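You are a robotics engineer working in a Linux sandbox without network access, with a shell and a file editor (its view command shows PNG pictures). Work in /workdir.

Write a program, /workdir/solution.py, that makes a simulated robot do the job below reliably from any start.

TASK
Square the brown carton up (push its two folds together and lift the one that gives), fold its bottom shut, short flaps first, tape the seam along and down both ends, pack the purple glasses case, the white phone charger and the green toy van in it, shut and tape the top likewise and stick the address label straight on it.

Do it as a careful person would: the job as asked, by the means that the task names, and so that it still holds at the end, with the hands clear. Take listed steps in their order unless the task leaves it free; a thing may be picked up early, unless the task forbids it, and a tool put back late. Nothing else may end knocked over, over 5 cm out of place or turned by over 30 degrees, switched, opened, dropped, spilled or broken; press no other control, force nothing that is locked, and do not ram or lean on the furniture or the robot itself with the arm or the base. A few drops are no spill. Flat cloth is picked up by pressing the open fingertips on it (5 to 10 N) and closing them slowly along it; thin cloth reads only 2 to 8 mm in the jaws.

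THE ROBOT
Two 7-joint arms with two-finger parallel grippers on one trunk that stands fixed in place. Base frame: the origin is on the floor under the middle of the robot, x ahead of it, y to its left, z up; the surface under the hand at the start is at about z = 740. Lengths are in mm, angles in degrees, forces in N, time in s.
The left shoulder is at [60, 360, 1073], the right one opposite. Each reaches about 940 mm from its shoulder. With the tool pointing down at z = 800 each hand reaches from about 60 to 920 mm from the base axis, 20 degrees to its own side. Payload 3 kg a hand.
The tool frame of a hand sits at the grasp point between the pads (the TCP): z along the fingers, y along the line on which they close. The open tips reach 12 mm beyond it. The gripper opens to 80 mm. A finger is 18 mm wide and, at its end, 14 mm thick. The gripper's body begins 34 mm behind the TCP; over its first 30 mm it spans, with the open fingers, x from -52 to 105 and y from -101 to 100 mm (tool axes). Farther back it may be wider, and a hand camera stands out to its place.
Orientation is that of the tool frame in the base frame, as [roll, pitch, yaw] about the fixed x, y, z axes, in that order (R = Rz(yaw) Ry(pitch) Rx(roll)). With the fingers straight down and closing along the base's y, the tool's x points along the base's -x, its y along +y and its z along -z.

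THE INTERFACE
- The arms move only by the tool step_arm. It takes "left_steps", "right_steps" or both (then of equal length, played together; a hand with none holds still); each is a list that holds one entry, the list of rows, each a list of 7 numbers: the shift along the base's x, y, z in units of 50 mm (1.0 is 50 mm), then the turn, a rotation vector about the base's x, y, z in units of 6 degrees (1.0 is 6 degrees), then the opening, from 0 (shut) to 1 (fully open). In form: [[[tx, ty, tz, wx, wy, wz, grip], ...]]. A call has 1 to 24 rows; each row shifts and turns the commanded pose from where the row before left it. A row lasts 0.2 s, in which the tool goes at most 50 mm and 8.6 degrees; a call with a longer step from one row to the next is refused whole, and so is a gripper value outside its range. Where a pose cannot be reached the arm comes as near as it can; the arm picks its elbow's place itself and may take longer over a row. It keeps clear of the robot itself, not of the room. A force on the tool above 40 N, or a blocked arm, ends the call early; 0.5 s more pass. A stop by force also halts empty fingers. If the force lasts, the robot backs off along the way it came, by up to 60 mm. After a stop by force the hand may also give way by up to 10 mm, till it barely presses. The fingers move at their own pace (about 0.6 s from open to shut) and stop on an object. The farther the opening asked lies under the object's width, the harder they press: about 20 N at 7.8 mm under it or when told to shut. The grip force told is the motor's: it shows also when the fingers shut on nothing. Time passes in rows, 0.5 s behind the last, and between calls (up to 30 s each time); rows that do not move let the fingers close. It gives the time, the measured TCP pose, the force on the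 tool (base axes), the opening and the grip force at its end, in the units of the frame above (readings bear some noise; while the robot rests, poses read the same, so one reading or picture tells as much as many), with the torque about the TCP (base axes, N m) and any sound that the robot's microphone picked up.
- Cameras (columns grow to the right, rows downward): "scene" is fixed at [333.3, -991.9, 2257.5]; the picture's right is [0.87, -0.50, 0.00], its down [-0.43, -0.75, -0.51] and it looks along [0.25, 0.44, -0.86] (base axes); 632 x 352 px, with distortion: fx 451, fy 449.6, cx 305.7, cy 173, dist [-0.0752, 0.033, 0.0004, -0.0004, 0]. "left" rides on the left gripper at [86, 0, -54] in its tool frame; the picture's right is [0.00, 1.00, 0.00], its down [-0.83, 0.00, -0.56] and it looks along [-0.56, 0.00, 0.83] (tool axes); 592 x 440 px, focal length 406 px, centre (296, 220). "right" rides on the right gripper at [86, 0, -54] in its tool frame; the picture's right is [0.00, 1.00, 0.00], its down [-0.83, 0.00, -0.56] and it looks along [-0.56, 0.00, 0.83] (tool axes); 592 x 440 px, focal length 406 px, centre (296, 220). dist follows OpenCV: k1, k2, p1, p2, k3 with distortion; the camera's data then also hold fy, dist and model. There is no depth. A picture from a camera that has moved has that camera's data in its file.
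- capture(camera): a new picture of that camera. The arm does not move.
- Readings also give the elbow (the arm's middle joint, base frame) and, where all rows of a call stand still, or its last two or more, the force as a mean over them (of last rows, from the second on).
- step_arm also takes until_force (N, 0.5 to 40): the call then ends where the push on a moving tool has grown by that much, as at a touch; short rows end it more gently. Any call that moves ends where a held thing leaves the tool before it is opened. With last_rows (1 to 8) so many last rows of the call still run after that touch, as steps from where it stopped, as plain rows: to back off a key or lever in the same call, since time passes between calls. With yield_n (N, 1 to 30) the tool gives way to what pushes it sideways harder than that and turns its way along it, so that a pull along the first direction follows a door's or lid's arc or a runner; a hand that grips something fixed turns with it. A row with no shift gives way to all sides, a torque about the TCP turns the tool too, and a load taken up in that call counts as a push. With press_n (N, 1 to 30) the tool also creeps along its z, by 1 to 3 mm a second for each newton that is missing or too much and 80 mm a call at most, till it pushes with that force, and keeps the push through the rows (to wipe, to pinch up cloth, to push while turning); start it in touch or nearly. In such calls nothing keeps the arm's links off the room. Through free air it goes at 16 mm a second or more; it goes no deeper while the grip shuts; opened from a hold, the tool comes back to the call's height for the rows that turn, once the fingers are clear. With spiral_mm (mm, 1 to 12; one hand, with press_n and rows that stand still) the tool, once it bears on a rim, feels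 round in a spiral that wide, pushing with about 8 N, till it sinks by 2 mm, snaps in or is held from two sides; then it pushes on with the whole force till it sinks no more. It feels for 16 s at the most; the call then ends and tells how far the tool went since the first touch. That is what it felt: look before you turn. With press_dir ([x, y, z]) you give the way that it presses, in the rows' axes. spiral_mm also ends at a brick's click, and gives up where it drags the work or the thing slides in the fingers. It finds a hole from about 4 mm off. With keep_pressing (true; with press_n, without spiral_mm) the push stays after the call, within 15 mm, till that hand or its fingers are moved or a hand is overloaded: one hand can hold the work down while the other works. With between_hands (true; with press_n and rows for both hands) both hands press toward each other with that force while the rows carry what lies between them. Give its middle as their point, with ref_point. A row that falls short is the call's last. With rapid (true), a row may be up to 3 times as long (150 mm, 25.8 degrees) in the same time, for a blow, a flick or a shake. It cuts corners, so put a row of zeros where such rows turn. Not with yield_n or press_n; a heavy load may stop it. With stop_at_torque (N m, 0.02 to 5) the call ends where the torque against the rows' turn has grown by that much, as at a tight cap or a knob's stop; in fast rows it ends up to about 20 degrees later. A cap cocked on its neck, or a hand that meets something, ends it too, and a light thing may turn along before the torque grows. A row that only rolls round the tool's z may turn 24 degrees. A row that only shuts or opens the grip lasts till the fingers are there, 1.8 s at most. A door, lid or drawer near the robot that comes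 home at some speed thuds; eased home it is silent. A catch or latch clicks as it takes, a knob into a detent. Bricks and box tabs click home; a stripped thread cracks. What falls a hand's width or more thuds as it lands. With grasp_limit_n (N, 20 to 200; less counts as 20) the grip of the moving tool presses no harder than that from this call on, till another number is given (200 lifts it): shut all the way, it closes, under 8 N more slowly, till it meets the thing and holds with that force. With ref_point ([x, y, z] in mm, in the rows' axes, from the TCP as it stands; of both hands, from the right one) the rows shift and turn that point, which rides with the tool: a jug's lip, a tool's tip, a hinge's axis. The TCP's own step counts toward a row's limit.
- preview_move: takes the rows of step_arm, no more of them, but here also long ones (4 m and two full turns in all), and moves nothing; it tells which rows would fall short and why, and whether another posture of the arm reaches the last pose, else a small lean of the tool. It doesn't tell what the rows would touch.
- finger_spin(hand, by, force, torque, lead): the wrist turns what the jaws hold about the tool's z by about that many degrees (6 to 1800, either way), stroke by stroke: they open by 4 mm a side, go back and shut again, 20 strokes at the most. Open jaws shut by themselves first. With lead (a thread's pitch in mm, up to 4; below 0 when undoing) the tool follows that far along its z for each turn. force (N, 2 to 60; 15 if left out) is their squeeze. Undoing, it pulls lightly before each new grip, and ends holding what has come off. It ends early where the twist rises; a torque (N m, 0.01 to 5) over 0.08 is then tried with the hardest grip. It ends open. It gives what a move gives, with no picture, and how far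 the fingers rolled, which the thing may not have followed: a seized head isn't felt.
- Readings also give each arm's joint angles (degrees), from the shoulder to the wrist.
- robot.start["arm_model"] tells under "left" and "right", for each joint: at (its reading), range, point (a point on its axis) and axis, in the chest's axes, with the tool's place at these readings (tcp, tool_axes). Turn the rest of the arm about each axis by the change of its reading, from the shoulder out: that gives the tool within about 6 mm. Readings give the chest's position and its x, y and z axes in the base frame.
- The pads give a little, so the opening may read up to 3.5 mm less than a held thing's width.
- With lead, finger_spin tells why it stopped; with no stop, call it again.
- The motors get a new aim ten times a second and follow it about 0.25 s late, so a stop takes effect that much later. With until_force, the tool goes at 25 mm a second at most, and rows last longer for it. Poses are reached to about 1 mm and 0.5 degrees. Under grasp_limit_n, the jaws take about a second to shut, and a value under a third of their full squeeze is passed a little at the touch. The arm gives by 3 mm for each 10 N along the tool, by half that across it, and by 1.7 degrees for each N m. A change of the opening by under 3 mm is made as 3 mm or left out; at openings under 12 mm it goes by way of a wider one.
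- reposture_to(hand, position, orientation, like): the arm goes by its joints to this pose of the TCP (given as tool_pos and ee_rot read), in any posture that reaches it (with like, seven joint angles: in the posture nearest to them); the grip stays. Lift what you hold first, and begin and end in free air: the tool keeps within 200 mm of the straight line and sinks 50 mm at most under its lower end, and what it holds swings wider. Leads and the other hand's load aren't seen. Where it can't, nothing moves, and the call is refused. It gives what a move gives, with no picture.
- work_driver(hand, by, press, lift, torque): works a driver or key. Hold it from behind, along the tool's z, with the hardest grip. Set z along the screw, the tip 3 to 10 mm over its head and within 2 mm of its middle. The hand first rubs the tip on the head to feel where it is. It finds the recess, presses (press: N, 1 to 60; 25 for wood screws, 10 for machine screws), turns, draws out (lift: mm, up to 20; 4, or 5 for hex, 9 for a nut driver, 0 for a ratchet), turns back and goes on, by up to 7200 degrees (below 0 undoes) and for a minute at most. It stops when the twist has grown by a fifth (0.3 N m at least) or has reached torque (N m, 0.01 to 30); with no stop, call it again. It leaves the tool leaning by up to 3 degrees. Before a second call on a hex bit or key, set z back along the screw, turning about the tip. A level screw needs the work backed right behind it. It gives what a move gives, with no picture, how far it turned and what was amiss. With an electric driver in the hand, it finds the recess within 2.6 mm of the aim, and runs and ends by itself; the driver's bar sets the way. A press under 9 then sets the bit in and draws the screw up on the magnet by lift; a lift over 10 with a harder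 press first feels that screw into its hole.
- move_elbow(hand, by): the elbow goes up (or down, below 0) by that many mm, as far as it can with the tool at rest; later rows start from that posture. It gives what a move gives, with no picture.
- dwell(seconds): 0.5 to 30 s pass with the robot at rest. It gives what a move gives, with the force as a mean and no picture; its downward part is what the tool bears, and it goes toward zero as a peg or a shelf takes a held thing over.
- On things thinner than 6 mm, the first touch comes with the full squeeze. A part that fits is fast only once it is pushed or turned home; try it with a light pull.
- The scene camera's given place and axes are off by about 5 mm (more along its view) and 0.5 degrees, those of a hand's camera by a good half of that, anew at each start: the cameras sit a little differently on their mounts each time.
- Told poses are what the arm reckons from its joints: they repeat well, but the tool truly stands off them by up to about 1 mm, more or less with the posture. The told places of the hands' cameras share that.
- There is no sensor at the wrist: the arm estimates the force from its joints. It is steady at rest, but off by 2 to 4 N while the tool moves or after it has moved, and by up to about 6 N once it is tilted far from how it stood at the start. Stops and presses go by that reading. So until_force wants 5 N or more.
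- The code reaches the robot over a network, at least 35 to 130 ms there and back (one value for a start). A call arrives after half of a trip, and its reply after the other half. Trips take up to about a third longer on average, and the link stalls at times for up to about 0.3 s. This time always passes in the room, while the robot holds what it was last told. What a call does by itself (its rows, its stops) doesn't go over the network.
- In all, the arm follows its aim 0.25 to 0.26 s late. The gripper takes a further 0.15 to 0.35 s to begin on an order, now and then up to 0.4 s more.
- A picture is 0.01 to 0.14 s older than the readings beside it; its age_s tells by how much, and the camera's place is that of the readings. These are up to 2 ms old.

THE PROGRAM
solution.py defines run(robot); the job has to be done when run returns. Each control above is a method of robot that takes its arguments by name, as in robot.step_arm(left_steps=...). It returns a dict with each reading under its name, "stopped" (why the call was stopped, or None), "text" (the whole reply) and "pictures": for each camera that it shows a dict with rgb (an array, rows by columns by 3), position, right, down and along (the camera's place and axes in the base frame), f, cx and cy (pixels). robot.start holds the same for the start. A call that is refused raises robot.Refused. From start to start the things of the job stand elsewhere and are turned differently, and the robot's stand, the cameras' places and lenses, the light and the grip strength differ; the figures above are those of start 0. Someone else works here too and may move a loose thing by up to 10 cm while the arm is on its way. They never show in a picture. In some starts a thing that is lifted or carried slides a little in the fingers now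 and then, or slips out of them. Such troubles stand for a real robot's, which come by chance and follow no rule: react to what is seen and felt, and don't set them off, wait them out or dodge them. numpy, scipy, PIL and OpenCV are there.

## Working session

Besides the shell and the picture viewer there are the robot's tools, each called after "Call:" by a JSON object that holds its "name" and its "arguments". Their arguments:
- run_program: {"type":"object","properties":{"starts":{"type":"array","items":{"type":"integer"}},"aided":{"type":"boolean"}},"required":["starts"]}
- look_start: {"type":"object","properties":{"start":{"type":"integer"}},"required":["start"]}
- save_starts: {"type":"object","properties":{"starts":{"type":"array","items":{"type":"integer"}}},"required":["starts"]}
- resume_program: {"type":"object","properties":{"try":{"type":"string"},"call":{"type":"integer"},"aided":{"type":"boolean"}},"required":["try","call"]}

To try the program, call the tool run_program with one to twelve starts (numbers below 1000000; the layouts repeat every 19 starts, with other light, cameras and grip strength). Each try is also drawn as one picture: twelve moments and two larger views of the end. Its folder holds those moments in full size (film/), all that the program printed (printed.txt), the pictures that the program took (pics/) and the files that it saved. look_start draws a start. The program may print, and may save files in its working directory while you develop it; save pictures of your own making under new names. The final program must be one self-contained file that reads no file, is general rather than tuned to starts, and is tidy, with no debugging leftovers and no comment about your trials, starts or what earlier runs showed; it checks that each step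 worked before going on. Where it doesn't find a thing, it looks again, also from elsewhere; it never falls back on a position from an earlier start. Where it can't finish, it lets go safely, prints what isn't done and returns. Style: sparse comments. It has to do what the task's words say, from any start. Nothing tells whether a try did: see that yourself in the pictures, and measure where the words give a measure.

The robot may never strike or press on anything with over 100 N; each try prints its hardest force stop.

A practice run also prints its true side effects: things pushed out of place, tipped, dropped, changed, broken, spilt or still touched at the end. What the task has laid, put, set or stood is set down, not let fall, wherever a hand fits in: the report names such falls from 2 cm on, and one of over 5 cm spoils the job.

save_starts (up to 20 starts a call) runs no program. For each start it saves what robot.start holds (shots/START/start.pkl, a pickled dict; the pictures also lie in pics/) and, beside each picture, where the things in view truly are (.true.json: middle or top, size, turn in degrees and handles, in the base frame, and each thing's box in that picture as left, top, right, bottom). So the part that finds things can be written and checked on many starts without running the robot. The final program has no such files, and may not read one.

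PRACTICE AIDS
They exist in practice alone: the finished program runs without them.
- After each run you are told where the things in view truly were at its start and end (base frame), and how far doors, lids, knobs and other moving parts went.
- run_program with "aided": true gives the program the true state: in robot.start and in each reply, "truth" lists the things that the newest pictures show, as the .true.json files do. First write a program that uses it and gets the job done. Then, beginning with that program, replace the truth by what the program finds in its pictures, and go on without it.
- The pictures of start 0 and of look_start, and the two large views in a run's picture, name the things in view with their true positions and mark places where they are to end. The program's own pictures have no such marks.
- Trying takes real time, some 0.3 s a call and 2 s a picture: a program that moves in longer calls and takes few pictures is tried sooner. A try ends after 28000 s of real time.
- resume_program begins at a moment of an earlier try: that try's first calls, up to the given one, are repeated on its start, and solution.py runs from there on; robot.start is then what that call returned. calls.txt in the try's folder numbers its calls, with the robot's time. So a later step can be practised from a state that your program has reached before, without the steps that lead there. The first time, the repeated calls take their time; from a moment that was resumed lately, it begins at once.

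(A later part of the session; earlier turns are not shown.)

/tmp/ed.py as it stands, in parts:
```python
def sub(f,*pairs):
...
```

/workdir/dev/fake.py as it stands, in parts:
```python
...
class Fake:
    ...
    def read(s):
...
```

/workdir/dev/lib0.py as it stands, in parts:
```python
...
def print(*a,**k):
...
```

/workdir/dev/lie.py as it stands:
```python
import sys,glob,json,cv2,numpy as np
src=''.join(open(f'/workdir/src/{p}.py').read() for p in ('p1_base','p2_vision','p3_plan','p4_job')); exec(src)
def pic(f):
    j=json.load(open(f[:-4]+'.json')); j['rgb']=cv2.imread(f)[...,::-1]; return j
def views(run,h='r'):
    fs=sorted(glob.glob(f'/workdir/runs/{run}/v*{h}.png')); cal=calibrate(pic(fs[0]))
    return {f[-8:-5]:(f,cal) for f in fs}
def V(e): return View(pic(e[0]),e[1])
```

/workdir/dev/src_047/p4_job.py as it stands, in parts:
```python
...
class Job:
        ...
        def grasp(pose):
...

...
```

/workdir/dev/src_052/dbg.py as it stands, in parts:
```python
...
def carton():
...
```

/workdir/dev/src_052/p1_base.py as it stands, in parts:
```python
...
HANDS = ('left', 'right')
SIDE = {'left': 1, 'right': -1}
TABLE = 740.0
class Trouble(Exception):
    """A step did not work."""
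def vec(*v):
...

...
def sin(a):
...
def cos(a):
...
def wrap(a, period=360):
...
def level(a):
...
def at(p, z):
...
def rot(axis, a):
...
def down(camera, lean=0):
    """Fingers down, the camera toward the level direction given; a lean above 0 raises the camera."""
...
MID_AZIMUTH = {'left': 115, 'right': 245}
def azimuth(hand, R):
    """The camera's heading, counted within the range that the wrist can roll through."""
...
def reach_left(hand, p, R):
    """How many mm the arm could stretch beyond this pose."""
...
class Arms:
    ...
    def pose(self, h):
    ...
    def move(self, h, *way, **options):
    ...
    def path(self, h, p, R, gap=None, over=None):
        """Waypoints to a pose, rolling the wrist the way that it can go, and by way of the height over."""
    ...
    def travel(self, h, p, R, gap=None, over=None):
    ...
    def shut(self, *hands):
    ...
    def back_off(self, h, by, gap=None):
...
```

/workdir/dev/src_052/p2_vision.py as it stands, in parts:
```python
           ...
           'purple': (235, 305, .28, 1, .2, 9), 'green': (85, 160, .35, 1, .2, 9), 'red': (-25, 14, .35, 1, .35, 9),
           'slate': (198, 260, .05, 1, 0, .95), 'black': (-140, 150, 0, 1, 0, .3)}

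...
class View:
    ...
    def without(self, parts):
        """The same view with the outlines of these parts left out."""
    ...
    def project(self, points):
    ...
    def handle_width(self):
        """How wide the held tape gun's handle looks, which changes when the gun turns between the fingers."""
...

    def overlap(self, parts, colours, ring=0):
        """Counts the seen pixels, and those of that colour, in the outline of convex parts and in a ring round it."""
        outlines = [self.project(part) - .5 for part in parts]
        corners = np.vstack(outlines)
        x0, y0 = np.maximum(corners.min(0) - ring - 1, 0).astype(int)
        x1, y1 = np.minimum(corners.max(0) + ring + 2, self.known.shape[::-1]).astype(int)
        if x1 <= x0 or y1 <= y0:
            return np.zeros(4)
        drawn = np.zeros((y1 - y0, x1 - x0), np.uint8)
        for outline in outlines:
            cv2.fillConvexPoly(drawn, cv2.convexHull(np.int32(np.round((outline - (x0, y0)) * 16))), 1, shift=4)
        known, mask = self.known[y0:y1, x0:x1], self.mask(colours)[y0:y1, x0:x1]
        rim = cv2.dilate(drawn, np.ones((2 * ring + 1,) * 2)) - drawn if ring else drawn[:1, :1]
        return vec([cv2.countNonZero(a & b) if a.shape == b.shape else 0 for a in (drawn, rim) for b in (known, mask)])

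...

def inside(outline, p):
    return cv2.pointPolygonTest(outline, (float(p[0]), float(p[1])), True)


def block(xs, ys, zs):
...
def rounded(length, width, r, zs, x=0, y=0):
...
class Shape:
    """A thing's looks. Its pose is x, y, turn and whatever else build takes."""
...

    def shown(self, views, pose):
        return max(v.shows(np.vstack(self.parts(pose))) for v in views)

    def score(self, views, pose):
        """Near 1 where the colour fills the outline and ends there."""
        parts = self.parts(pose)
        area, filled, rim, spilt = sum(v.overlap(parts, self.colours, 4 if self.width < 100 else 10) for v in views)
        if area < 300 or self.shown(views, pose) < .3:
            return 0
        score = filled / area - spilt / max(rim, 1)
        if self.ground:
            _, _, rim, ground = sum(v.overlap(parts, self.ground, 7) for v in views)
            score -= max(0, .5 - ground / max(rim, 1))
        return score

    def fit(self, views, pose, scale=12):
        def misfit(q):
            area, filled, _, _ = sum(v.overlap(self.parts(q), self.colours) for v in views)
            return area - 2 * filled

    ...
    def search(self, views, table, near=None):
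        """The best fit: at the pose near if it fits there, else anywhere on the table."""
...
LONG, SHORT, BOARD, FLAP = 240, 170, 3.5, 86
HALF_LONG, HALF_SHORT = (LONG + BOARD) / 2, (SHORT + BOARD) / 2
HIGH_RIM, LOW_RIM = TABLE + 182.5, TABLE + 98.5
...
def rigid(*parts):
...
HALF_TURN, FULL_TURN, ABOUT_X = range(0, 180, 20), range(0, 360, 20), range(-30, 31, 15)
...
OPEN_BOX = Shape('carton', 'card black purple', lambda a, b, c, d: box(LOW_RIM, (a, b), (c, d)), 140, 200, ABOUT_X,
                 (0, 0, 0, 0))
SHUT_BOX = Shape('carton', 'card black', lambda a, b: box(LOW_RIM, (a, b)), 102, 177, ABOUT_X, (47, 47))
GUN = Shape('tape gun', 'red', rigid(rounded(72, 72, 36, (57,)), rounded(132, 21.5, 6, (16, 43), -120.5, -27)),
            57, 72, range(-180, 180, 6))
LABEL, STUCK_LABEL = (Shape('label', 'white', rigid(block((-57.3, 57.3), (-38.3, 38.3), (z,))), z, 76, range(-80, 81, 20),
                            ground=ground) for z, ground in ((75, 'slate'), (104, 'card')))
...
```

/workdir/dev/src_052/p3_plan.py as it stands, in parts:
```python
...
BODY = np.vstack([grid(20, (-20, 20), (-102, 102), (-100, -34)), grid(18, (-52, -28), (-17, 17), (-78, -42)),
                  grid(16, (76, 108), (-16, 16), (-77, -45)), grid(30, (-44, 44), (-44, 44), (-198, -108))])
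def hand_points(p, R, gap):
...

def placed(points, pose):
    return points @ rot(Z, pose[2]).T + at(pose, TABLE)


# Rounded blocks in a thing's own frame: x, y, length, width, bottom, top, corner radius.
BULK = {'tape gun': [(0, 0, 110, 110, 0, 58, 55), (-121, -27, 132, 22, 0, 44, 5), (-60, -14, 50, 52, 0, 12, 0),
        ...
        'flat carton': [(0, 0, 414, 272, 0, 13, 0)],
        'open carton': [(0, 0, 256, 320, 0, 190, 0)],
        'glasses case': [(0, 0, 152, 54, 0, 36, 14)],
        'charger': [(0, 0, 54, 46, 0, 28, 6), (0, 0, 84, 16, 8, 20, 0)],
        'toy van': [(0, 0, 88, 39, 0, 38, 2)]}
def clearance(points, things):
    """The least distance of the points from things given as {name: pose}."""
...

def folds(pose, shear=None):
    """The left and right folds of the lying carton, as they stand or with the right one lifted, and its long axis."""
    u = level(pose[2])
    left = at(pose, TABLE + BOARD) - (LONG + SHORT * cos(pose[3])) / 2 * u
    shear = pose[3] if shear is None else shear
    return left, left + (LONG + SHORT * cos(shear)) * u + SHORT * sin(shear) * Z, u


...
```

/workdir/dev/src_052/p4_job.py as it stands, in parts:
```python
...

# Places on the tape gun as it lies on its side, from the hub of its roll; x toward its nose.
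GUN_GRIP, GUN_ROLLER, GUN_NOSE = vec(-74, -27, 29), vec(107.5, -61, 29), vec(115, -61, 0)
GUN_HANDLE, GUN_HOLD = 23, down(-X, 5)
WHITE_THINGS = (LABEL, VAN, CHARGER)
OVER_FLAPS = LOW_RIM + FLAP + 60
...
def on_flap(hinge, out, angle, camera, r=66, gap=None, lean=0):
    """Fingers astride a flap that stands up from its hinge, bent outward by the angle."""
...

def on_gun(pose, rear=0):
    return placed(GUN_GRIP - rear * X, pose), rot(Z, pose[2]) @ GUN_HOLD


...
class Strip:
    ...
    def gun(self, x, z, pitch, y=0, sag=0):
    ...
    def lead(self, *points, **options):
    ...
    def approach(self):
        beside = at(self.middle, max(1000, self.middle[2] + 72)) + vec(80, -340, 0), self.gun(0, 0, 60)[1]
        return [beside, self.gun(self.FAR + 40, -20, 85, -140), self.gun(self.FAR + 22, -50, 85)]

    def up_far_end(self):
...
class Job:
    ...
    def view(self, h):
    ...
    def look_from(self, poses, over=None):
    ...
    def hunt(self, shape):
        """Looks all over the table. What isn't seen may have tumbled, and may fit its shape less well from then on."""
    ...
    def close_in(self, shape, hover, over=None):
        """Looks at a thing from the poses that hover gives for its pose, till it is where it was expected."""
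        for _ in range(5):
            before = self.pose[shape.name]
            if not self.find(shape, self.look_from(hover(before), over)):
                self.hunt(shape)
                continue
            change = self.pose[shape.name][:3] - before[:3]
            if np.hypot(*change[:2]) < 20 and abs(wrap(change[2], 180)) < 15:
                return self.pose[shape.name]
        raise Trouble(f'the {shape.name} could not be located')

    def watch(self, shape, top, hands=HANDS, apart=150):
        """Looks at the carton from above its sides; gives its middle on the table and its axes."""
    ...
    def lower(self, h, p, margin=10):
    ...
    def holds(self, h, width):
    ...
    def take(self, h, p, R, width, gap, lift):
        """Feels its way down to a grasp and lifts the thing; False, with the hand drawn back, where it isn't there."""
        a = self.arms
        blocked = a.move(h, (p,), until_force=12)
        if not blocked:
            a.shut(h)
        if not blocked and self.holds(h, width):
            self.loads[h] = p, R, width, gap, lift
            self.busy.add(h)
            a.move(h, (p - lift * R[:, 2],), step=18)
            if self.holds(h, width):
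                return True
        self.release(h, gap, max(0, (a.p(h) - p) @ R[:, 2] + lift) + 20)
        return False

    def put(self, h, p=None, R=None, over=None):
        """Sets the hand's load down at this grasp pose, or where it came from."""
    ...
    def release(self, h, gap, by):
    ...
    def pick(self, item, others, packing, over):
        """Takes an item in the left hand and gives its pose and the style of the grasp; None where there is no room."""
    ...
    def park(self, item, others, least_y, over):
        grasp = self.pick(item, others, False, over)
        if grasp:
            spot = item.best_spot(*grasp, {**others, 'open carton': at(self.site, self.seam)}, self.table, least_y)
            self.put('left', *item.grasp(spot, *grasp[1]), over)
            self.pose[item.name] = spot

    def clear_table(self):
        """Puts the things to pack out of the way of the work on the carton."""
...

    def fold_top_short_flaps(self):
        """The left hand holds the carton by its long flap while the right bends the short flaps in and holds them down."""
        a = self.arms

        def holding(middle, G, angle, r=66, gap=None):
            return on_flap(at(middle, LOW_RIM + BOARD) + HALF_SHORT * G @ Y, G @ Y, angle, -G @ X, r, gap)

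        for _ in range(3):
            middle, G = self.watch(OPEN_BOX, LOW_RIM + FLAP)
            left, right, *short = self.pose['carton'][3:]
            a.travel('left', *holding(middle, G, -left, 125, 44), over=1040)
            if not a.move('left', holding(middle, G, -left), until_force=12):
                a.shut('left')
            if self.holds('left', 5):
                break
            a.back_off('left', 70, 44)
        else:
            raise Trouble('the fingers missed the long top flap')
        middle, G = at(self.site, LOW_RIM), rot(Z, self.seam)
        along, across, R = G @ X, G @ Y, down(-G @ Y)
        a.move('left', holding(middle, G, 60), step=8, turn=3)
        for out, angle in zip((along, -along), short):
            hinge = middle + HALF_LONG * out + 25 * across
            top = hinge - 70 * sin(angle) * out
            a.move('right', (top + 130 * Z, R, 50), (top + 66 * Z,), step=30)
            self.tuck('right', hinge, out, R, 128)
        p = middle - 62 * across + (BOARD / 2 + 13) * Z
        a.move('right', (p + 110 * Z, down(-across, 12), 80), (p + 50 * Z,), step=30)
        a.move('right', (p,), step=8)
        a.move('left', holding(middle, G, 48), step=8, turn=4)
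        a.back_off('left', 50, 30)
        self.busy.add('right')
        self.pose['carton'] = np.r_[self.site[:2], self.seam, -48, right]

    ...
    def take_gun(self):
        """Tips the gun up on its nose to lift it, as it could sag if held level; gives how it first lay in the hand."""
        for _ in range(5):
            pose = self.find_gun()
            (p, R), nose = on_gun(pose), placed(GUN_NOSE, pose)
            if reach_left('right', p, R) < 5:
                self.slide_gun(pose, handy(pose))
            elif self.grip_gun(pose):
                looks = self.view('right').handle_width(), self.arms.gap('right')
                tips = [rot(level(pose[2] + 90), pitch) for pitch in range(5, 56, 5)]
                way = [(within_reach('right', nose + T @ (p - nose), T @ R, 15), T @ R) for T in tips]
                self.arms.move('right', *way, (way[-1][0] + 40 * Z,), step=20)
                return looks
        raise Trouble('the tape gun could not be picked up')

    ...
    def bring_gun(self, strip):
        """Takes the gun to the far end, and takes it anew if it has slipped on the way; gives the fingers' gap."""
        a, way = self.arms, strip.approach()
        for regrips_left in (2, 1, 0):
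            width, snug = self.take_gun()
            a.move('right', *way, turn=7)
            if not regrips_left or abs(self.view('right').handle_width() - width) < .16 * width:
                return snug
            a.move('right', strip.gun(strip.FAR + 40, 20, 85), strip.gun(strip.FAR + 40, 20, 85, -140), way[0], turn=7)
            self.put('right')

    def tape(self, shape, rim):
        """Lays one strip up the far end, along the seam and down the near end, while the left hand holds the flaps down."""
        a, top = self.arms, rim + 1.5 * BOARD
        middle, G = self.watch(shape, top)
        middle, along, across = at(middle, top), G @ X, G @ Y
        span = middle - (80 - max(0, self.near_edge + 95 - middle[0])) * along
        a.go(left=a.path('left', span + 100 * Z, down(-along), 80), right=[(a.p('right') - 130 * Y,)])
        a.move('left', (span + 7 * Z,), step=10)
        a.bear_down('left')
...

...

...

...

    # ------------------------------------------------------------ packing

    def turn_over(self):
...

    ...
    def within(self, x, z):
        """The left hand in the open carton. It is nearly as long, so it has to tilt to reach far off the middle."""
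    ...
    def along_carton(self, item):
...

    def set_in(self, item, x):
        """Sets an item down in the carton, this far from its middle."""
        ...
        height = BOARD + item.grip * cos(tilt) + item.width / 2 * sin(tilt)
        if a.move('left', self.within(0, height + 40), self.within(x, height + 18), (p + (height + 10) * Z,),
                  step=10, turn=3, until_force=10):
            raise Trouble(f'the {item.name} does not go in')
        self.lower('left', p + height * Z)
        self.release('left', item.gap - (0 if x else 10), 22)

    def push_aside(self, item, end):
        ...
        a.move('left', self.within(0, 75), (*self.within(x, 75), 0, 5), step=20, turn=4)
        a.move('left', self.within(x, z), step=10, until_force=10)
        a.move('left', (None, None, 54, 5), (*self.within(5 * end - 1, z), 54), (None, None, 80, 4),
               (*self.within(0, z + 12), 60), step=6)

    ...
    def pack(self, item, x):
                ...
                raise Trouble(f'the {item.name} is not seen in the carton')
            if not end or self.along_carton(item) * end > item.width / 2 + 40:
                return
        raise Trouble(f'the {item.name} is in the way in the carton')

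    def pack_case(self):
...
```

View /workdir/pics/m.png

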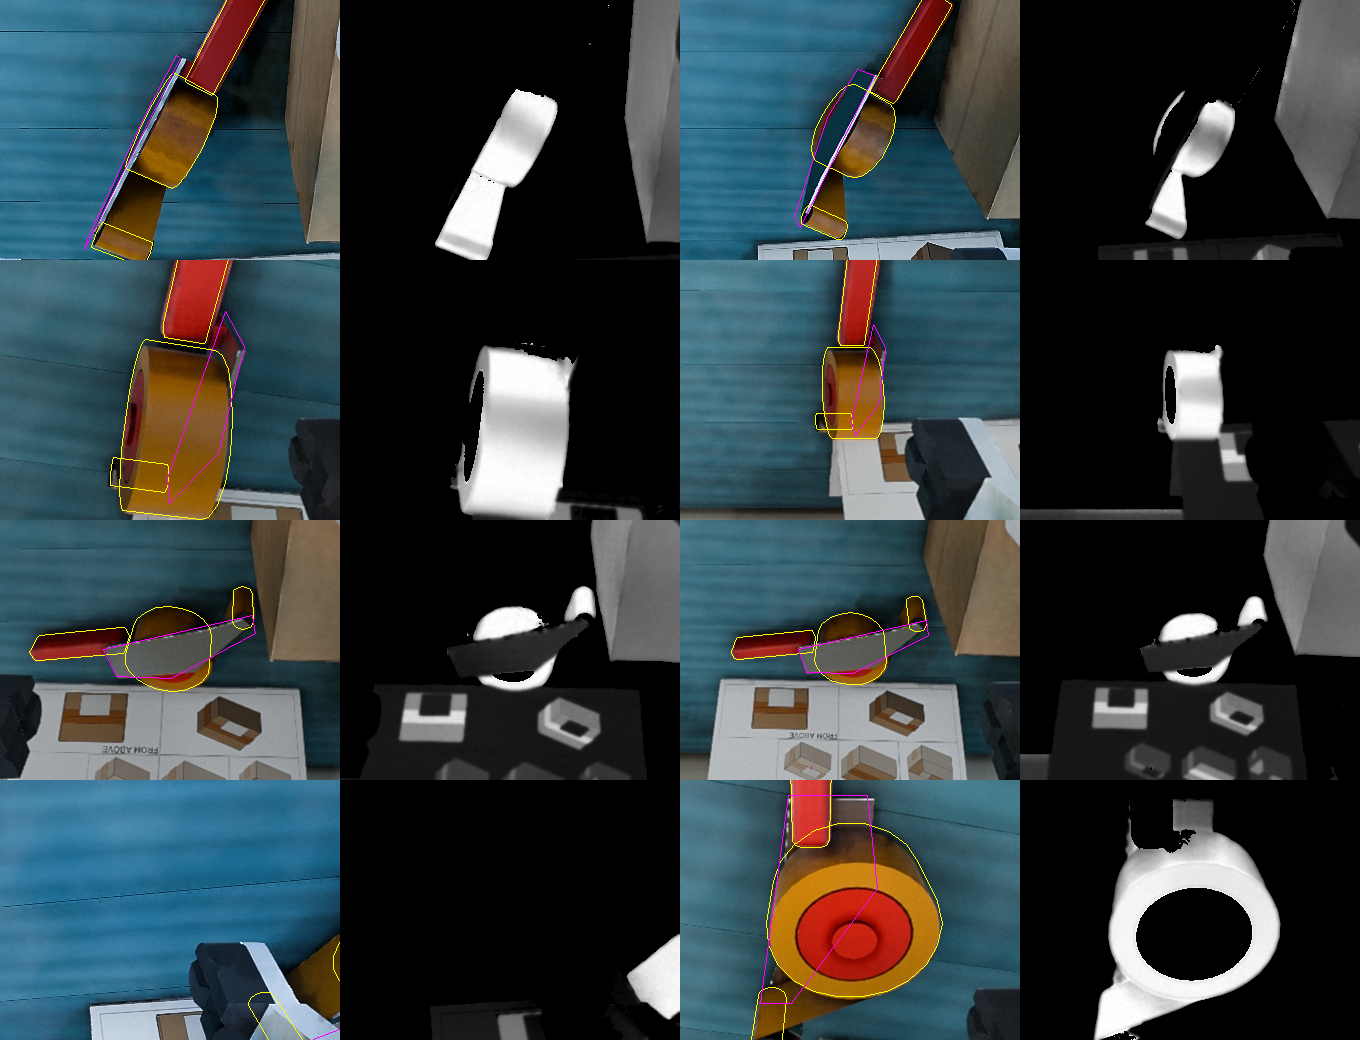

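```bash
cd /workdir; cp -r src dev/src_052b; cat /tmp/ed.py; cat > /tmp/e1.py <<'E'
exec(open('/tmp/ed.py').read())
sub('p2_vision',
("""'slate': (198, 260, .05, 1, 0, .95), 'black': (-140, 150, 0, 1, 0, .3)}""",
 """'tape': (12, 52, .7, 1, .1, 9), 'slate': (198, 260, .05, 1, 0, .95), 'black': (-140, 150, 0, 1, 0, .3)}"""),
('''    def overlap(self, parts, colours, ring=0):''','''    def overlap(self, parts, colours, ring=0, covers=()):'''),
('''        drawn = np.zeros((y1 - y0, x1 - x0), np.uint8)
        for outline in outlines:
            cv2.fillConvexPoly(drawn, cv2.convexHull(np.int32(np.round((outline - (x0, y0)) * 16))), 1, shift=4)
''','''        drawn = np.zeros((y1 - y0, x1 - x0), np.uint8)
        for i, outline in enumerate(outlines + [self.project(cover) - .5 for cover in covers]):
            cv2.fillConvexPoly(drawn, cv2.convexHull(np.int32(np.round((outline - (x0, y0)) * 16))), int(i < len(parts)), shift=4)
'''),
('''    def shown(self, views, pose):''','''    def covers(self, view, pose):
        return ()

    def count(self, views, pose, colours, ring=0):
        parts = self.parts(pose)
        return sum(v.overlap(parts, colours, ring, self.covers(v, pose)) for v in views)

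    def shown(self, views, pose):'''),
('''        parts = self.parts(pose)
        area, filled, rim, spilt = sum(v.overlap(parts, self.colours, 4 if self.width < 100 else 10) for v in views)
''','''        area, filled, rim, spilt = self.count(views, pose, self.colours, 4 if self.width < 100 else 10)
'''),
('''sum(v.overlap(parts, self.ground, 7) for v in views)''','''self.count(views, pose, self.ground, 7)'''),
('''sum(v.overlap(self.parts(q), self.colours) for v in views)''','''self.count(views, q, self.colours)'''),
('''def inside(outline, p):''','''def placed(points, pose):
    return points @ rot(Z, pose[2]).T + at(pose, TABLE)


def inside(outline, p):'''),
('''GUN = Shape('tape gun', 'red', rigid(rounded(72, 72, 36, (57,)), rounded(132, 21.5, 6, (16, 43), -120.5, -27)),
            57, 72, range(-180, 180, 6))
''',''),
)
s=open('/workdir/src/p2_vision.py').read()
s+='''
# The tape gun as it lies on its side plate, from the hub of its roll; x toward its nose.
GUN_HANDLE, GUN_ROLL = rounded(132, 21.5, 6, (16, 43), -120.5, -27), rounded(110, 110, 55, (5, 55))
GUN_NOSE = np.vstack([rounded(24, 24, 12, (5, 55), 107.5, -61), block((47,), (29,), (5, 55))])
GUN_PLATE = vec([-72, -40, 2], [-72, 10, 2], [0, 20, 2], [112, -48, 2], [116, -70, 2])
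GUN = Shape('tape gun', 'red', rigid(rounded(72, 72, 36, (57,)), GUN_HANDLE), 57, 72, range(-180, 180, 6))


class Lie(Shape):
    """One of the ways in which the tape gun can come to rest: rolled about its length, and its nose raised by the pitch."""

    def __init__(self, roll, pitch):
        self.roll, self.axes = roll, rot(Y, -pitch) @ rot(X, roll)
        self.lowest = min((np.vstack([GUN_HANDLE, GUN_ROLL, GUN_NOSE, GUN_PLATE - 2 * Z]) - 30 * Z) @ self.axes[2])
        parts = (GUN_HANDLE, GUN_ROLL, GUN_NOSE[:-2], GUN_NOSE[[0, 1, -2, -1]])
        super().__init__('tape gun', 'red tape', rigid(*map(self.rolled, parts)), 45, 60, range(-180, 180, 8))

    def rolled(self, points):
        return (points - 30 * Z) @ self.axes.T - self.lowest * Z

    def unrolled(self, points, pose):
        return ((points - at(pose, TABLE)) @ rot(Z, pose[2]) + self.lowest * Z) @ self.axes + 30 * Z

    def covers(self, view, pose):
        return [placed(self.rolled(GUN_PLATE), pose)] if self.unrolled(view.place, pose)[2] < 0 else []


ON_PLATE, ON_ROLLER, UPSIDE_DOWN, ON_ROLL = LIES = Lie(0, 0), Lie(90, 6.8), Lie(180, 4.2), Lie(-90, 21.9)
'''
open('/workdir/src/p2_vision.py','w').write(s)
sub('p3_plan',('''def placed(points, pose):
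    return points @ rot(Z, pose[2]).T + at(pose, TABLE)


''',''))
E
python3 /tmp/e1.py; grep -n "GUN_HANDLE\|GUN_NOSE" src/p4_job.py; sed -i 's/GUN_HANDLE/GUN_GAP/g; s/GUN_NOSE/GUN_TIP/g' src/p4_job.py
cat > /tmp/a.py <<'E'
exec(open('/workdir/dev/lie.py').read())
import time
table=np.float32([[540,-900],[1100,-900],[1100,400],[540,400]])
L=[('052_start152','137'),('052_start152','154'),('052_start152','123'),('052_start152','156'),('052_start152','137 154'),('052_start163','221'),('052_start163','225'),('052_start163','207'),('052_start158','129'),('052_start158','123'),('052_start158','125'),('052_start158','123 129'),('052_start163','193'),('052_start163','003'),('052_start158','003'),('052_start152','003'),('052_start155','003')]
for run,ns in L:
    vs=views(run); v=[V(vs[n]) for n in ns.split()]; t=pic(vs[ns[:3]][0])['truth'].get('red tape gun'); t0=time.time()
    r=[l.search(v,table) for l in LIES]; b=int(np.argmax([x[0] for x in r]))
    print(run[-3:],ns,['%.2f'%x[0] for x in r],LIES[b].roll,np.round(placed(LIES[b].rolled(vec(-34,-9,29)),r[b][1])),round(r[b][1][2]),t and (t['centre'],t['yaw'],t['tilt']),'%.1fs'%(time.time()-t0))
E
python3 /tmp/a.py
```

```text
def sub(f,*pairs):
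    p=f'/workdir/src/{f}.py'; s=open(p).read()
    for a,b in pairs:
        assert s.count(a)==1,(f,a,s.count(a)); s=s.replace(a,b)
    open(p,'w').write(s)
6:GUN_GRIP, GUN_ROLLER, GUN_NOSE = vec(-74, -27, 29), vec(107.5, -61, 29), vec(115, -61, 0)
7:GUN_HANDLE, GUN_HOLD = 23, down(-X, 5)
512:        if not self.take('right', p, R, GUN_HANDLE, 50, 0):
515:        self.loads['right'] = *on_gun(handy(self.gun_home), rear), GUN_HANDLE, 50, 130
530:            (p, R), nose = on_gun(pose), placed(GUN_NOSE, pose)
152 137 ['0.32', '0.68', '0.38', '0.77'] -90 [ 715. -322.  790.] -31 ([717.0, -325.0, 789.0], -31.0, 90) 1.0s
152 154 ['0.28', '0.38', '0.22', '0.34'] 90 [ 728. -306.  787.] -22 ([717.0, -325.0, 789.0], -31.0, 90) 0.8s
152 123 ['0.31', '0.56', '0.37', '0.46'] 90 [ 769. -363.  787.] 147 ([717.0, -325.0, 789.0], -31.0, 90) 0.8sTraceback (most recent call last):
  File "/tmp/a.py", line 8, in <module>
    print(run[-3:],ns,['%.2f'%x[0] for x in r],LIES[b].roll,np.round(placed(LIES[b].rolled(vec(-34,-9,29)),r[b][1])),round(r[b][1][2]),t and (t['centre'],t['yaw'],t['tilt']),'%.1fs'%(time.time()-t0))
                                                                     ~~~~~~^^^^^^^^^^^^^^^^^^^^^^^^^^^^^^^^^^^^^^^^
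  File "<string>", line 362, in placed
TypeError: 'NoneType' object is not subscriptable
```

```bash
cd /workdir; cat > /tmp/a.py <<'E'
exec(open('/workdir/dev/lie.py').read())
import time
table=np.float32([[540,-900],[1100,-900],[1100,400],[540,400]])
HANDLE=Shape('handle','red',rigid(rounded(128,23,6,(8,34))),21,30,HALF_TURN)
L=[('052_start152','137'),('052_start152','154'),('052_start152','123'),('052_start152','156'),('052_start152','137 154'),('052_start163','221'),('052_start163','225'),('052_start163','207'),('052_start158','129'),('052_start158','123'),('052_start158','125'),('052_start158','123 129'),('052_start163','193'),('052_start163','003'),('052_start158','003'),('052_start152','003'),('052_start155','003')]
ims=[]
for run,ns in L:
    vs=views(run); v=[V(vs[n]) for n in ns.split()]; t=pic(vs[ns[:3]][0])['truth'].get('red tape gun'); t0=time.time()
    s,h=HANDLE.search(v,table)
    if h is None: print(run,ns,'none'); continue
    r=[]
    for l in LIES:
        for turn in (h[2],h[2]+180):
            q=at(h,turn); q[:2]-=(rot(Z,turn)@l.rolled(vec(-120.5,-27,29)))[:2]
            sc,q=l.fit(v,q); a,f,_,_=l.count(v,q,l.colours); r.append((2*f-a,sc,l,q))
    r.sort(key=lambda x:-x[0]); n,sc,l,q=r[0]
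    print(run[-3:],ns,'h%.2f'%s,['%d:%.0f/%.2f'%(x[2].roll,x[0]/100,x[1]) for x in r[:3]],np.round(placed(l.rolled(vec(-34,-9,29)),q)),round(wrap(q[2])),t and (t['centre'],t['yaw'],t['tilt']),'%.1fs'%(time.time()-t0))
    im=np.uint8(np.clip(v[0].rgb,0,1)*255).copy()
    for part in l.parts(q): cv2.polylines(im,[cv2.convexHull(np.int32(v[0].project(part)))],True,(255,255,0),1)
    ims.append(cv2.resize(im,None,fx=.5,fy=.5,interpolation=cv2.INTER_AREA))
ims+=[ims[0]*0]*(-len(ims)%5)
cv2.imwrite('/workdir/pics/m.png',np.vstack([np.hstack(ims[i:i+5]) for i in range(0,len(ims),5)])[...,::-1])
E
python3 /tmp/a.py
```

```text
152 137 h0.35 ['-90:118/0.76', '90:80/0.50', '0:38/0.18'] [ 716. -322.  790.] -31 ([717.0, -325.0, 789.0], -31.0, 90) 0.4s
152 154 h0.66 ['-90:36/0.65', '90:5/0.35', '180:5/0.26'] [ 713. -323.  790.] -31 ([717.0, -325.0, 789.0], -31.0, 90) 0.3s
152 123 h0.50 ['-90:61/0.62', '90:55/0.48', '0:32/0.28'] [ 714. -326.  790.] -32 ([717.0, -325.0, 789.0], -31.0, 90) 0.3s
052_start152 156 none
152 137 154 h0.50 ['-90:153/0.72', '90:76/0.36', '180:36/0.28'] [ 714. -322.  790.] -31 ([717.0, -325.0, 789.0], -31.0, 90) 0.7s
163 221 h0.35 ['-90:222/0.52', '90:214/0.55', '0:137/0.13'] [ 861. -484.  790.] -1 ([860.0, -479.0, 786.0], 0.0, 90) 0.4s
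163 225 h0.48 ['90:65/0.62', '90:49/0.64', '0:41/0.37'] [ 861. -476.  787.] 1 ([860.0, -479.0, 786.0], 0.0, 90) 0.4s
052_start163 207 none
158 129 h0.86 ['180:30/0.73', '90:10/0.00', '-90:8/0.00'] [ 919. -428.  767.] 103 ([919.0, -428.0, 767.0], 102.0, 176) 0.3s
158 123 h0.88 ['180:27/0.75', '90:-3/0.00', '180:-4/0.23'] [ 918. -429.  767.] 103 ([919.0, -428.0, 767.0], 102.0, 176) 0.4s
158 125 h0.91 ['180:41/0.79', '0:11/0.37', '90:10/0.39'] [ 920. -431.  767.] 103 ([919.0, -428.0, 767.0], 102.0, 176) 0.3s
158 123 129 h0.85 ['180:58/0.73', '180:-0/0.24', '-90:-0/0.26'] [ 918. -428.  767.] 103 ([919.0, -428.0, 767.0], 102.0, 176) 0.7s
163 193 h0.90 ['0:268/0.77', '90:194/0.45', '-90:139/0.42'] [ 818. -499.  769.] 9 ([814.0, -499.0, 769.0], 10.0, 0) 0.4s
163 003 h0.88 ['0:63/0.83', '90:41/0.47', '90:39/0.44'] [ 816. -498.  769.] 10 None 0.4s
158 003 h0.94 ['0:46/0.71', '-90:33/0.61', '90:14/0.32'] [ 746. -691.  769.] 10 None 0.4s
152 003 h0.88 ['0:48/0.69', '90:26/0.33', '-90:25/0.40'] [ 767. -613.  769.] -8 None 0.3s
155 003 h0.85 ['0:56/0.75', '-90:32/0.55', '90:26/0.35'] [ 748. -593.  769.] 10 None 0.4s
```

```bash
cd /workdir; cat > /tmp/e2.py <<'E'
exec(open('/tmp/ed.py').read())
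sub('p2_vision',
("""GUN = Shape('tape gun', 'red', rigid(rounded(72, 72, 36, (57,)), GUN_HANDLE), 57, 72, range(-180, 180, 6))
""","""GUN = Shape('tape gun', 'red', rigid(rounded(72, 72, 36, (57,)), GUN_HANDLE), 57, 72, range(-180, 180, 6))
ANY_HANDLE = Shape('handle', 'red', rigid(rounded(128, 23, 6, (8, 34))), 21, 30, HALF_TURN)
"""),
("""        return [placed(self.rolled(GUN_PLATE), pose)] if self.unrolled(view.place, pose)[2] < 0 else []
""","""        return [placed(self.rolled(GUN_PLATE), pose)] if self.unrolled(view.place, pose)[2] < 0 else []

    def on_handle(self, x):
        return self.rolled(vec(x, -27, 30))

    def match(self, views, handle, turn):
        \"\"\"How many pixels speak for this lie, where the handle is seen, and the pose.\"\"\"
        pose = self.fit(views, at(handle - rot(Z, turn) @ self.on_handle(-120), turn))[1]
        area, filled, _, _ = self.count(views, pose, self.colours)
        return 2 * filled - area, self, pose
"""),
("ON_PLATE, ON_ROLLER, UPSIDE_DOWN, ON_ROLL = LIES = Lie(0, 0), Lie(90, 6.8), Lie(180, 4.2), Lie(-90, 21.9)","LIES = Lie(0, 0), Lie(90, 6.8), Lie(180, 4.2), Lie(-90, 21.9)"))
sub('p3_plan',
("""        'open carton': [(0, 0, 256, 320, 0, 190, 0)],
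""","""        'open carton': [(0, 0, 256, 320, 0, 190, 0)],
        'shut carton': [(0, 0, 248, 178, 0, 245, 0)],
"""),
("""def folds(pose, shear=None):""","""def on_fallen_gun(lie, pose, x, skew=180, lean=0):
    p = placed(lie.on_handle(x), pose)
    return at(p, max(p[2], TABLE + 16 + abs(lean) / 9)), down(level(pose[2] + skew), lean)


def best_hold(lie, pose, others):
    \"\"\"The room round the best grasp of the fallen gun's handle, and that grasp.\"\"\"
    options = []
    for x, turn, skew, lean in itertools.product(range(-95, -171, -15), (0, 180), (0, 20, -20, 40, -40), (0, -20, 20, 35, 50)):
        p, R = on_fallen_gun(lie, pose, x, turn + skew, lean)
        hand, body = hand_points(p, R, 60), BODY @ R.T + p
        room = min(reach_left('right', p, R), 172 - abs(azimuth('right', R) - MID_AZIMUTH['right']),
                   clearance(np.vstack([hand - k * R[:, 2] for k in (0, 35, 70)]), others),
                   clearance(lie.unrolled(body, pose) + TABLE * Z, {'tape gun': np.zeros(3)}) + 4)
        options.append((min(room, 12) - (abs(skew) + abs(lean) + abs(x + 110) / 4) / 20, room, p, R))
    return max(options, key=lambda option: option[0])[1:]


def folds(pose, shear=None):"""))
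sub('p4_job',
("""# Places on the tape gun as it lies on its side, from the hub of its roll; x toward its nose.
""",""),
("""        beside = at(self.middle, max(1000, self.middle[2] + 72)) + vec(80, -340, 0), self.gun(0, 0, 60)[1]
        return [beside, self.gun(self.FAR + 40, -20, 85, -140), self.gun(self.FAR + 22, -50, 85)]
""","""        \"\"\"Keeps close over the table, so that the gun cannot fall far.\"\"\"
        low = TABLE + 26 - self.middle[2]
        self.lead((self.FAR + 10, low, 60, -340), (self.FAR + 40, low, 85, -180), (self.FAR + 22, -50, 85), step=25, turn=5)

    def withdraw(self):
        self.lead((self.FAR + 40, -20, 85), (self.FAR + 40, -20, 85, -180), (self.FAR + 10, -20, 60, -340))
"""),
("""(way[-1][0] + 40 * Z,), step=20)""","""(way[-1][0] + 16 * Z,), step=20)"""),
("""        a, way = self.arms, strip.approach()
        for regrips_left in (2, 1, 0):
            width, snug = self.take_gun()
            a.move('right', *way, turn=7)
            if not regrips_left or abs(self.view('right').handle_width() - width) < .16 * width:
                return snug
            a.move('right', strip.gun(strip.FAR + 40, 20, 85), strip.gun(strip.FAR + 40, 20, 85, -140), way[0], turn=7)
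            self.put('right')
""","""        for regrips_left in (2, 1, 0):
            width, snug = self.take_gun()
            strip.approach()
            if not regrips_left or abs(self.view('right').handle_width() - width) < .16 * width:
                return snug
            strip.withdraw()
            self.put('right')
"""),
("""        middle, G = self.watch(shape, top)
        middle, along, across = at(middle, top), G @ X, G @ Y
""","""        if self.gun_home is not None:
            self.restore_gun(shape)
        middle, G = self.watch(shape, top)
        middle, along, across = at(middle, top), G @ X, G @ Y
"""),
("""    # ------------------------------------------------------------ packing
""","""    # ------------------------------------------------------------ after the gun has slipped

    def spot_gun(self, carton):
        \"\"\"The way in which the gun lies, and its pose.\"\"\"
        def look(p, camera):
            return self.look_from({'right': (p + 200 * camera, down(camera))}, 1100)[0].without(carton)

        for p, camera in (((740, -430, 1170), -X), ((770, -300, 1100), -Y), ((700, -620, 1100), Y)):
            score, handle = ANY_HANDLE.search([look(vec(p), camera)], self.table)
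            if score > .3:
                views = [look(at(handle, 1120), camera) for camera in (-X, -Y)]
                return max((lie.match(views, handle, handle[2] + turn) for lie in LIES for turn in (0, 180)),
                           key=lambda match: match[0])[1:]
        raise Trouble('the tape gun is not to be seen')

    def seize_gun(self, p, R):
        self.arms.travel('right', p - 70 * R[:, 2], R, 60, 1060)
        self.take('right', p, R, GUN_GAP, 60, 0)
        return self.loads.pop('right', None)

    def drag_gun(self, lie, pose, goal):
        \"\"\"Draws the gun into the open and, unless the hand has to lean for it, turns it there.\"\"\"
        room, p, R = best_hold(lie, pose, self.others('tape gun', shut=self.pose['carton']))
        if room < -3:
            raise Trouble('the tape gun lies where it cannot be taken')
        if self.seize_gun(p, R):
            start, end = (placed(vec(-35, 0, 0), q) for q in (pose, goal))
            end[0] -= 0 if R[2, 2] < -.99 else 60
            turn = azimuth('right', rot(Z, goal[2] - pose[2]) @ R) - azimuth('right', R) if R[2, 2] < -.99 else 0
            way = [(p + vec(0, min(0, end[1] - start[1]), 2),)]
            way += [(end + rot(Z, k) @ (p - start) + 2 * Z, rot(Z, k) @ R) for k in np.linspace(0, turn, 13)]
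            self.arms.move('right', *way, step=15, turn=6)
            self.release('right', 60, 130)

    def tip_gun(self, lie, pose):
        \"\"\"Leans the gun that stands on edge over, till it settles on its plate.\"\"\"
        p, R = on_fallen_gun(lie, pose, -135)
        if self.seize_gun(p, R):
            way = [(at(p, max(p[2] + k / 8, TABLE - 20 + 1.85 * k)), rot(level(pose[2]), -k * np.sign(lie.roll)) @ R)
                   for k in (10, 20, 30, 40)]
            self.arms.move('right', *way, step=10, turn=4)
            self.release('right', 76, 130)

    def flip_gun(self, lie, pose):
        \"\"\"Lets the upturned gun hang from a light grip on its handle's end, and lays it down on its other side.\"\"\"
        a, d = self.arms, level(pose[2])
        p, R = on_fallen_gun(lie, pose, -168, 0)
        if not self.seize_gun(p, R):
            return
        try:
            top = p + 130 * d + 310 * Z
            a.move('right', (None, None, 0, 4), (p + 30 * d + 110 * Z,), (top,), step=15, grasp_limit_n=20)
            a.move('right', *a.path('right', top, down(-d)), (top + 70 * d, down(-d, -50)), turn=6)
            arc = [(at(p, TABLE + 30 * sin(k) + 292 * cos(k)) + (255 - 310 * sin(k)) * d + 30 * d, down(-d, .6 * k - 54))
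                   for k in range(15, 90, 10)]
            a.move('right', *arc, step=15, turn=5)
            self.lower('right', at(a.p('right'), TABLE + 30), 8)
            self.release('right', 60, 130)
        finally:
            a.move('right', (None,), grasp_limit_n=200)

    def restore_gun(self, carton):
        \"\"\"Lays the gun ready to be taken again, however it has come to lie.\"\"\"
        goal = vec(self.near_edge + 205, self.site[1] - 440, 0)
        for _ in range(8):
            lie, pose = self.spot_gun(carton.parts(self.pose['carton']))
            straight = abs(wrap(pose[2])) < 25
            if lie.roll == 0 and straight and pose[1] < goal[1] + 120 and reach_left('right', *on_gun(pose, 90)) > 8:
                self.pose['tape gun'] = at(pose, wrap(pose[2]))
                return
            if not straight or np.hypot(*(pose - goal)[:2]) > 50:
                self.drag_gun(lie, pose, goal)
            else:
                (self.flip_gun if lie.roll == 180 else self.tip_gun)(lie, pose)
        raise Trouble('the tape gun could not be laid ready again')

    # ------------------------------------------------------------ packing
"""),
# tumbled
("""                self.hunt(shape)
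                continue
            change""","""                self.hunt(shape)
                if np.hypot(*(self.pose[shape.name][:2] - before[:2])) < 20:
                    self.tumbled.add(shape)
                continue
            change"""),
("""            self.pose[item.name] = spot
""","""            self.pose[item.name] = spot
        return bool(grasp)
"""),
("""    def fold_top_short_flaps(self):
        \"\"\"The left hand holds the carton by its long flap while the right bends the short flaps in and holds them down.\"\"\"
        a = self.arms

        def holding(middle, G, angle, r=66, gap=None):
            return on_flap(at(middle, LOW_RIM + BOARD) + HALF_SHORT * G @ Y, G @ Y, angle, -G @ X, r, gap)

        for _ in range(3):
            middle, G = self.watch(OPEN_BOX, LOW_RIM + FLAP)
            left, right, *short = self.pose['carton'][3:]
            a.travel('left', *holding(middle, G, -left, 125, 44), over=1040)
            if not a.move('left', holding(middle, G, -left), until_force=12):
                a.shut('left')
            if self.holds('left', 5):
                break
            a.back_off('left', 70, 44)
        else:
            raise Trouble('the fingers missed the long top flap')
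        middle, G = at(self.site, LOW_RIM), rot(Z, self.seam)
        along, across, R = G @ X, G @ Y, down(-G @ Y)
        a.move('left', holding(middle, G, 60), step=8, turn=3)
""","""    def slide_carton(self, h, to, bend):
        \"\"\"Takes the open carton by the long flap on that hand's side and slides it to this place.\"\"\"
        a = self.arms
        for _ in range(3):
            self.watch(OPEN_BOX, LOW_RIM + FLAP)
            pose = self.pose['carton']
            splay = -pose[3 + HANDS.index(h)]
            a.travel(h, *on_long_flap(h, pose, splay, 125, 44), over=1040)
            if not a.move(h, on_long_flap(h, pose, splay), until_force=12):
                a.shut(h)
            if self.holds(h, 5):
                pose[:3] = at(to, self.seam)
                return a.move(h, on_long_flap(h, pose, bend), step=8, turn=3)
            a.back_off(h, 70, 44)
        raise Trouble('the fingers missed the long top flap')

    def fold_top_short_flaps(self):
        \"\"\"The left hand holds the carton by its long flap while the right bends the short flaps in and holds them down.\"\"\"
        a = self.arms
        self.slide_carton('left', self.site, 60)
        _, right, *short = self.pose['carton'][3:]
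        middle, G = at(self.site, LOW_RIM), rot(Z, self.seam)
        along, across, R = G @ X, G @ Y, down(-G @ Y)
"""),
("""        a.move('left', holding(middle, G, 48), step=8, turn=4)""","""        a.move('left', on_long_flap('left', self.pose['carton'], 48), step=8, turn=4)"""),
("""def on_gun(pose, rear=0):""","""def on_long_flap(h, pose, angle, r=66, gap=None):
    out = SIDE[h] * level(pose[2] + 90)
    return on_flap(at(pose, LOW_RIM + BOARD) + HALF_SHORT * out, out, angle, -level(pose[2]), r, gap)


def on_gun(pose, rear=0):"""),
("""        a = self.arms
        for _ in range(3):
            others = self.others(item.name, open=self.pose['carton'])
            if self.pick(item, others, True, OVER_FLAPS):
                break
            self.park(item, others, self.site[1] + 200, OVER_FLAPS)
        else:
            raise Trouble(f'there is no room to take the {item.name}')
        self.lifted.add(item.name)
""","""        a = self.arms
        self.fetch(item)
        self.lifted.add(item.name)
"""),
("""    def set_in(self, item, x):""","""    def shift_carton(self, to):
        if np.hypot(*(self.pose['carton'][:2] - to[:2])) > 45:
            self.slide_carton('right', to, 48)
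            self.arms.back_off('right', 70, 30)

    def fetch(self, item):
        \"\"\"Takes an item as it is to go in. One that lies too close to something is first put elsewhere.\"\"\"
        def others():
            return self.others(item.name, open=self.pose['carton'])

        for _ in range(3):
            self.shift_carton(self.site)
            if self.pick(item, others(), True, OVER_FLAPS):
                return
            for away in (0, 110):
                self.shift_carton(self.site - away * Y)
                if self.park(item, others(), self.site[1] + 200, OVER_FLAPS):
                    break
        raise Trouble(f'there is no room to take the {item.name}')

    def set_in(self, item, x):"""),
("""        if a.move('left', self.within(0, height + 40), self.within(x, height + 18), (p + (height + 10) * Z,),
                  step=10, turn=3, until_force=10):
            raise Trouble(f'the {item.name} does not go in')
        self.lower('left', p + height * Z)
""","""        if not a.move('left', self.within(0, height + 40), self.within(x, height + 18), (p + (height + 10) * Z,),
                      step=10, turn=3, until_force=10):
            self.lower('left', p + height * Z)
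        elif a.p('left')[2] > p[2] + height + 45:
            raise Trouble(f'the {item.name} does not go in')
"""),
("""        a.move('left', self.within(x, z), step=10, until_force=10)
""","""        if a.move('left', self.within(x, z), step=10, until_force=10):
            z = max(z, a.p('left')[2] + 4 - TABLE)
            a.move('left', self.within(x, z))
"""),
("""            if not end or self.along_carton(item) * end > item.width / 2 + 40:
                return
        raise Trouble(f'the {item.name} is in the way in the carton')
""","""            if not end or self.along_carton(item) * end > item.width / 2 + 40:
                return
"""),
)
E
python3 /tmp/e2.py; sed -i 's/(255 - 310 \* sin(k)) \* d + 30 \* d/(285 - 310 * sin(k)) * d/' src/p4_job.py; cat dev/kin.py | head -60; cat dev/fk.sh; ls dev
```

```text
class Arm:
    """Kinematics from robot.start['arm_model']."""
    def __init__(s,start,h):
        m=start['arm_model'][h]
        C=A(start['chest axes']).T; c=A(start['chest position'])
        s.at=A(m['at']); s.lo,s.hi=A(m['range']).T
        s.pt=A(m['point'])@C.T+c; s.ax=np.array([unit(a) for a in A(m['axis'])@C.T])
        s.tcp=C@A(m['tcp'])+c; s.R0=Rot.from_matrix(C@A(m['tool_axes']).T).as_matrix()
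    def fk(s,q,full=False):
        R=np.eye(3); t=np.zeros(3); P=[]; W=[]
        Rs=Rot.from_rotvec(s.ax*np.radians(q-s.at)[:,None]).as_matrix()
        for p,a,Ri in zip(s.pt,s.ax,Rs):
            P.append(R@p+t); W.append(R@a)
            t=t+R@(p-Ri@p); R=R@Ri
        p=R@s.tcp+t; R=R@s.R0
        return (p,R,np.array(P),np.array(W)) if full else (p,R)
    def ik(s,p,R,q0,it=60,center=0.0):
        q=A(q0).copy()
        for i in range(it):
            pp,RR,P,W=s.fk(q,True)
            e=np.r_[(p-pp)/300,Rot.from_matrix(R@RR.T).as_rotvec()]
            err=np.linalg.norm(e)
            if err<1e-3 and (center==0 or i>it//2): break
            J=np.vstack([np.cross(W,pp-P).T/300,W.T])
            free=np.ones(7)
            for _ in range(3):
                Jf=J*free; Ji=Jf.T@np.linalg.inv(Jf@Jf.T+1e-3*np.eye(6))
                dq=np.degrees(Ji@(e*min(1,.4/max(err,1e-9))))
                if center and i<it*.7:
                    u=(q-(s.lo+s.hi)/2)/((s.hi-s.lo)/2)
                    dq+=(np.eye(7)-Ji@Jf)@(-center*u**5*free)
                bad=((q+dq<s.lo)|(q+dq>s.hi))&(free>0)
                if not bad.any(): break
                free[bad]=0
            q=np.clip(q+dq,s.lo,s.hi)
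        return q,err*300
    def margin(s,q): return np.minimum(q-s.lo,s.hi-q).min()
cd /workdir; (python3 dev/fake.py noik 0 1 2 3 4 5 6 7 8 9 > /tmp/f1 &  python3 dev/fake.py noik 10 11 12 13 14 15 16 17 18 > /tmp/f2; wait); cat /tmp/f1 /tmp/f2 | grep -v -e " hands " -e "left table" -e " reach 2" -e times
bias.py
drops.py
e1.py
e2.py
e3.py
e4.py
ev.py
fake.py
fk.sh
gun.py
guns.json
kin.py
lay.py
left.json
lg
lib0.py
lie.py
mk.sh
mm.py
mont.py
off.py
slips.py
src_046
src_047
src_048
src_049
src_051
src_052
src_052b
st.py
t_block.py
t_cross.py
t_feed.py
t_fing.py
t_gunpic.py
t_gunreach.py
t_in.py
t_mask.py
t_plate.py
t_shape.py
t_tip.py
t_vis.py
t_vis2.py
t_vis3.py
t_wb.py
t_wrist.py
tails.py
tp.py
tv.py
vis0.py
x_hug.py
x_tails.py
```

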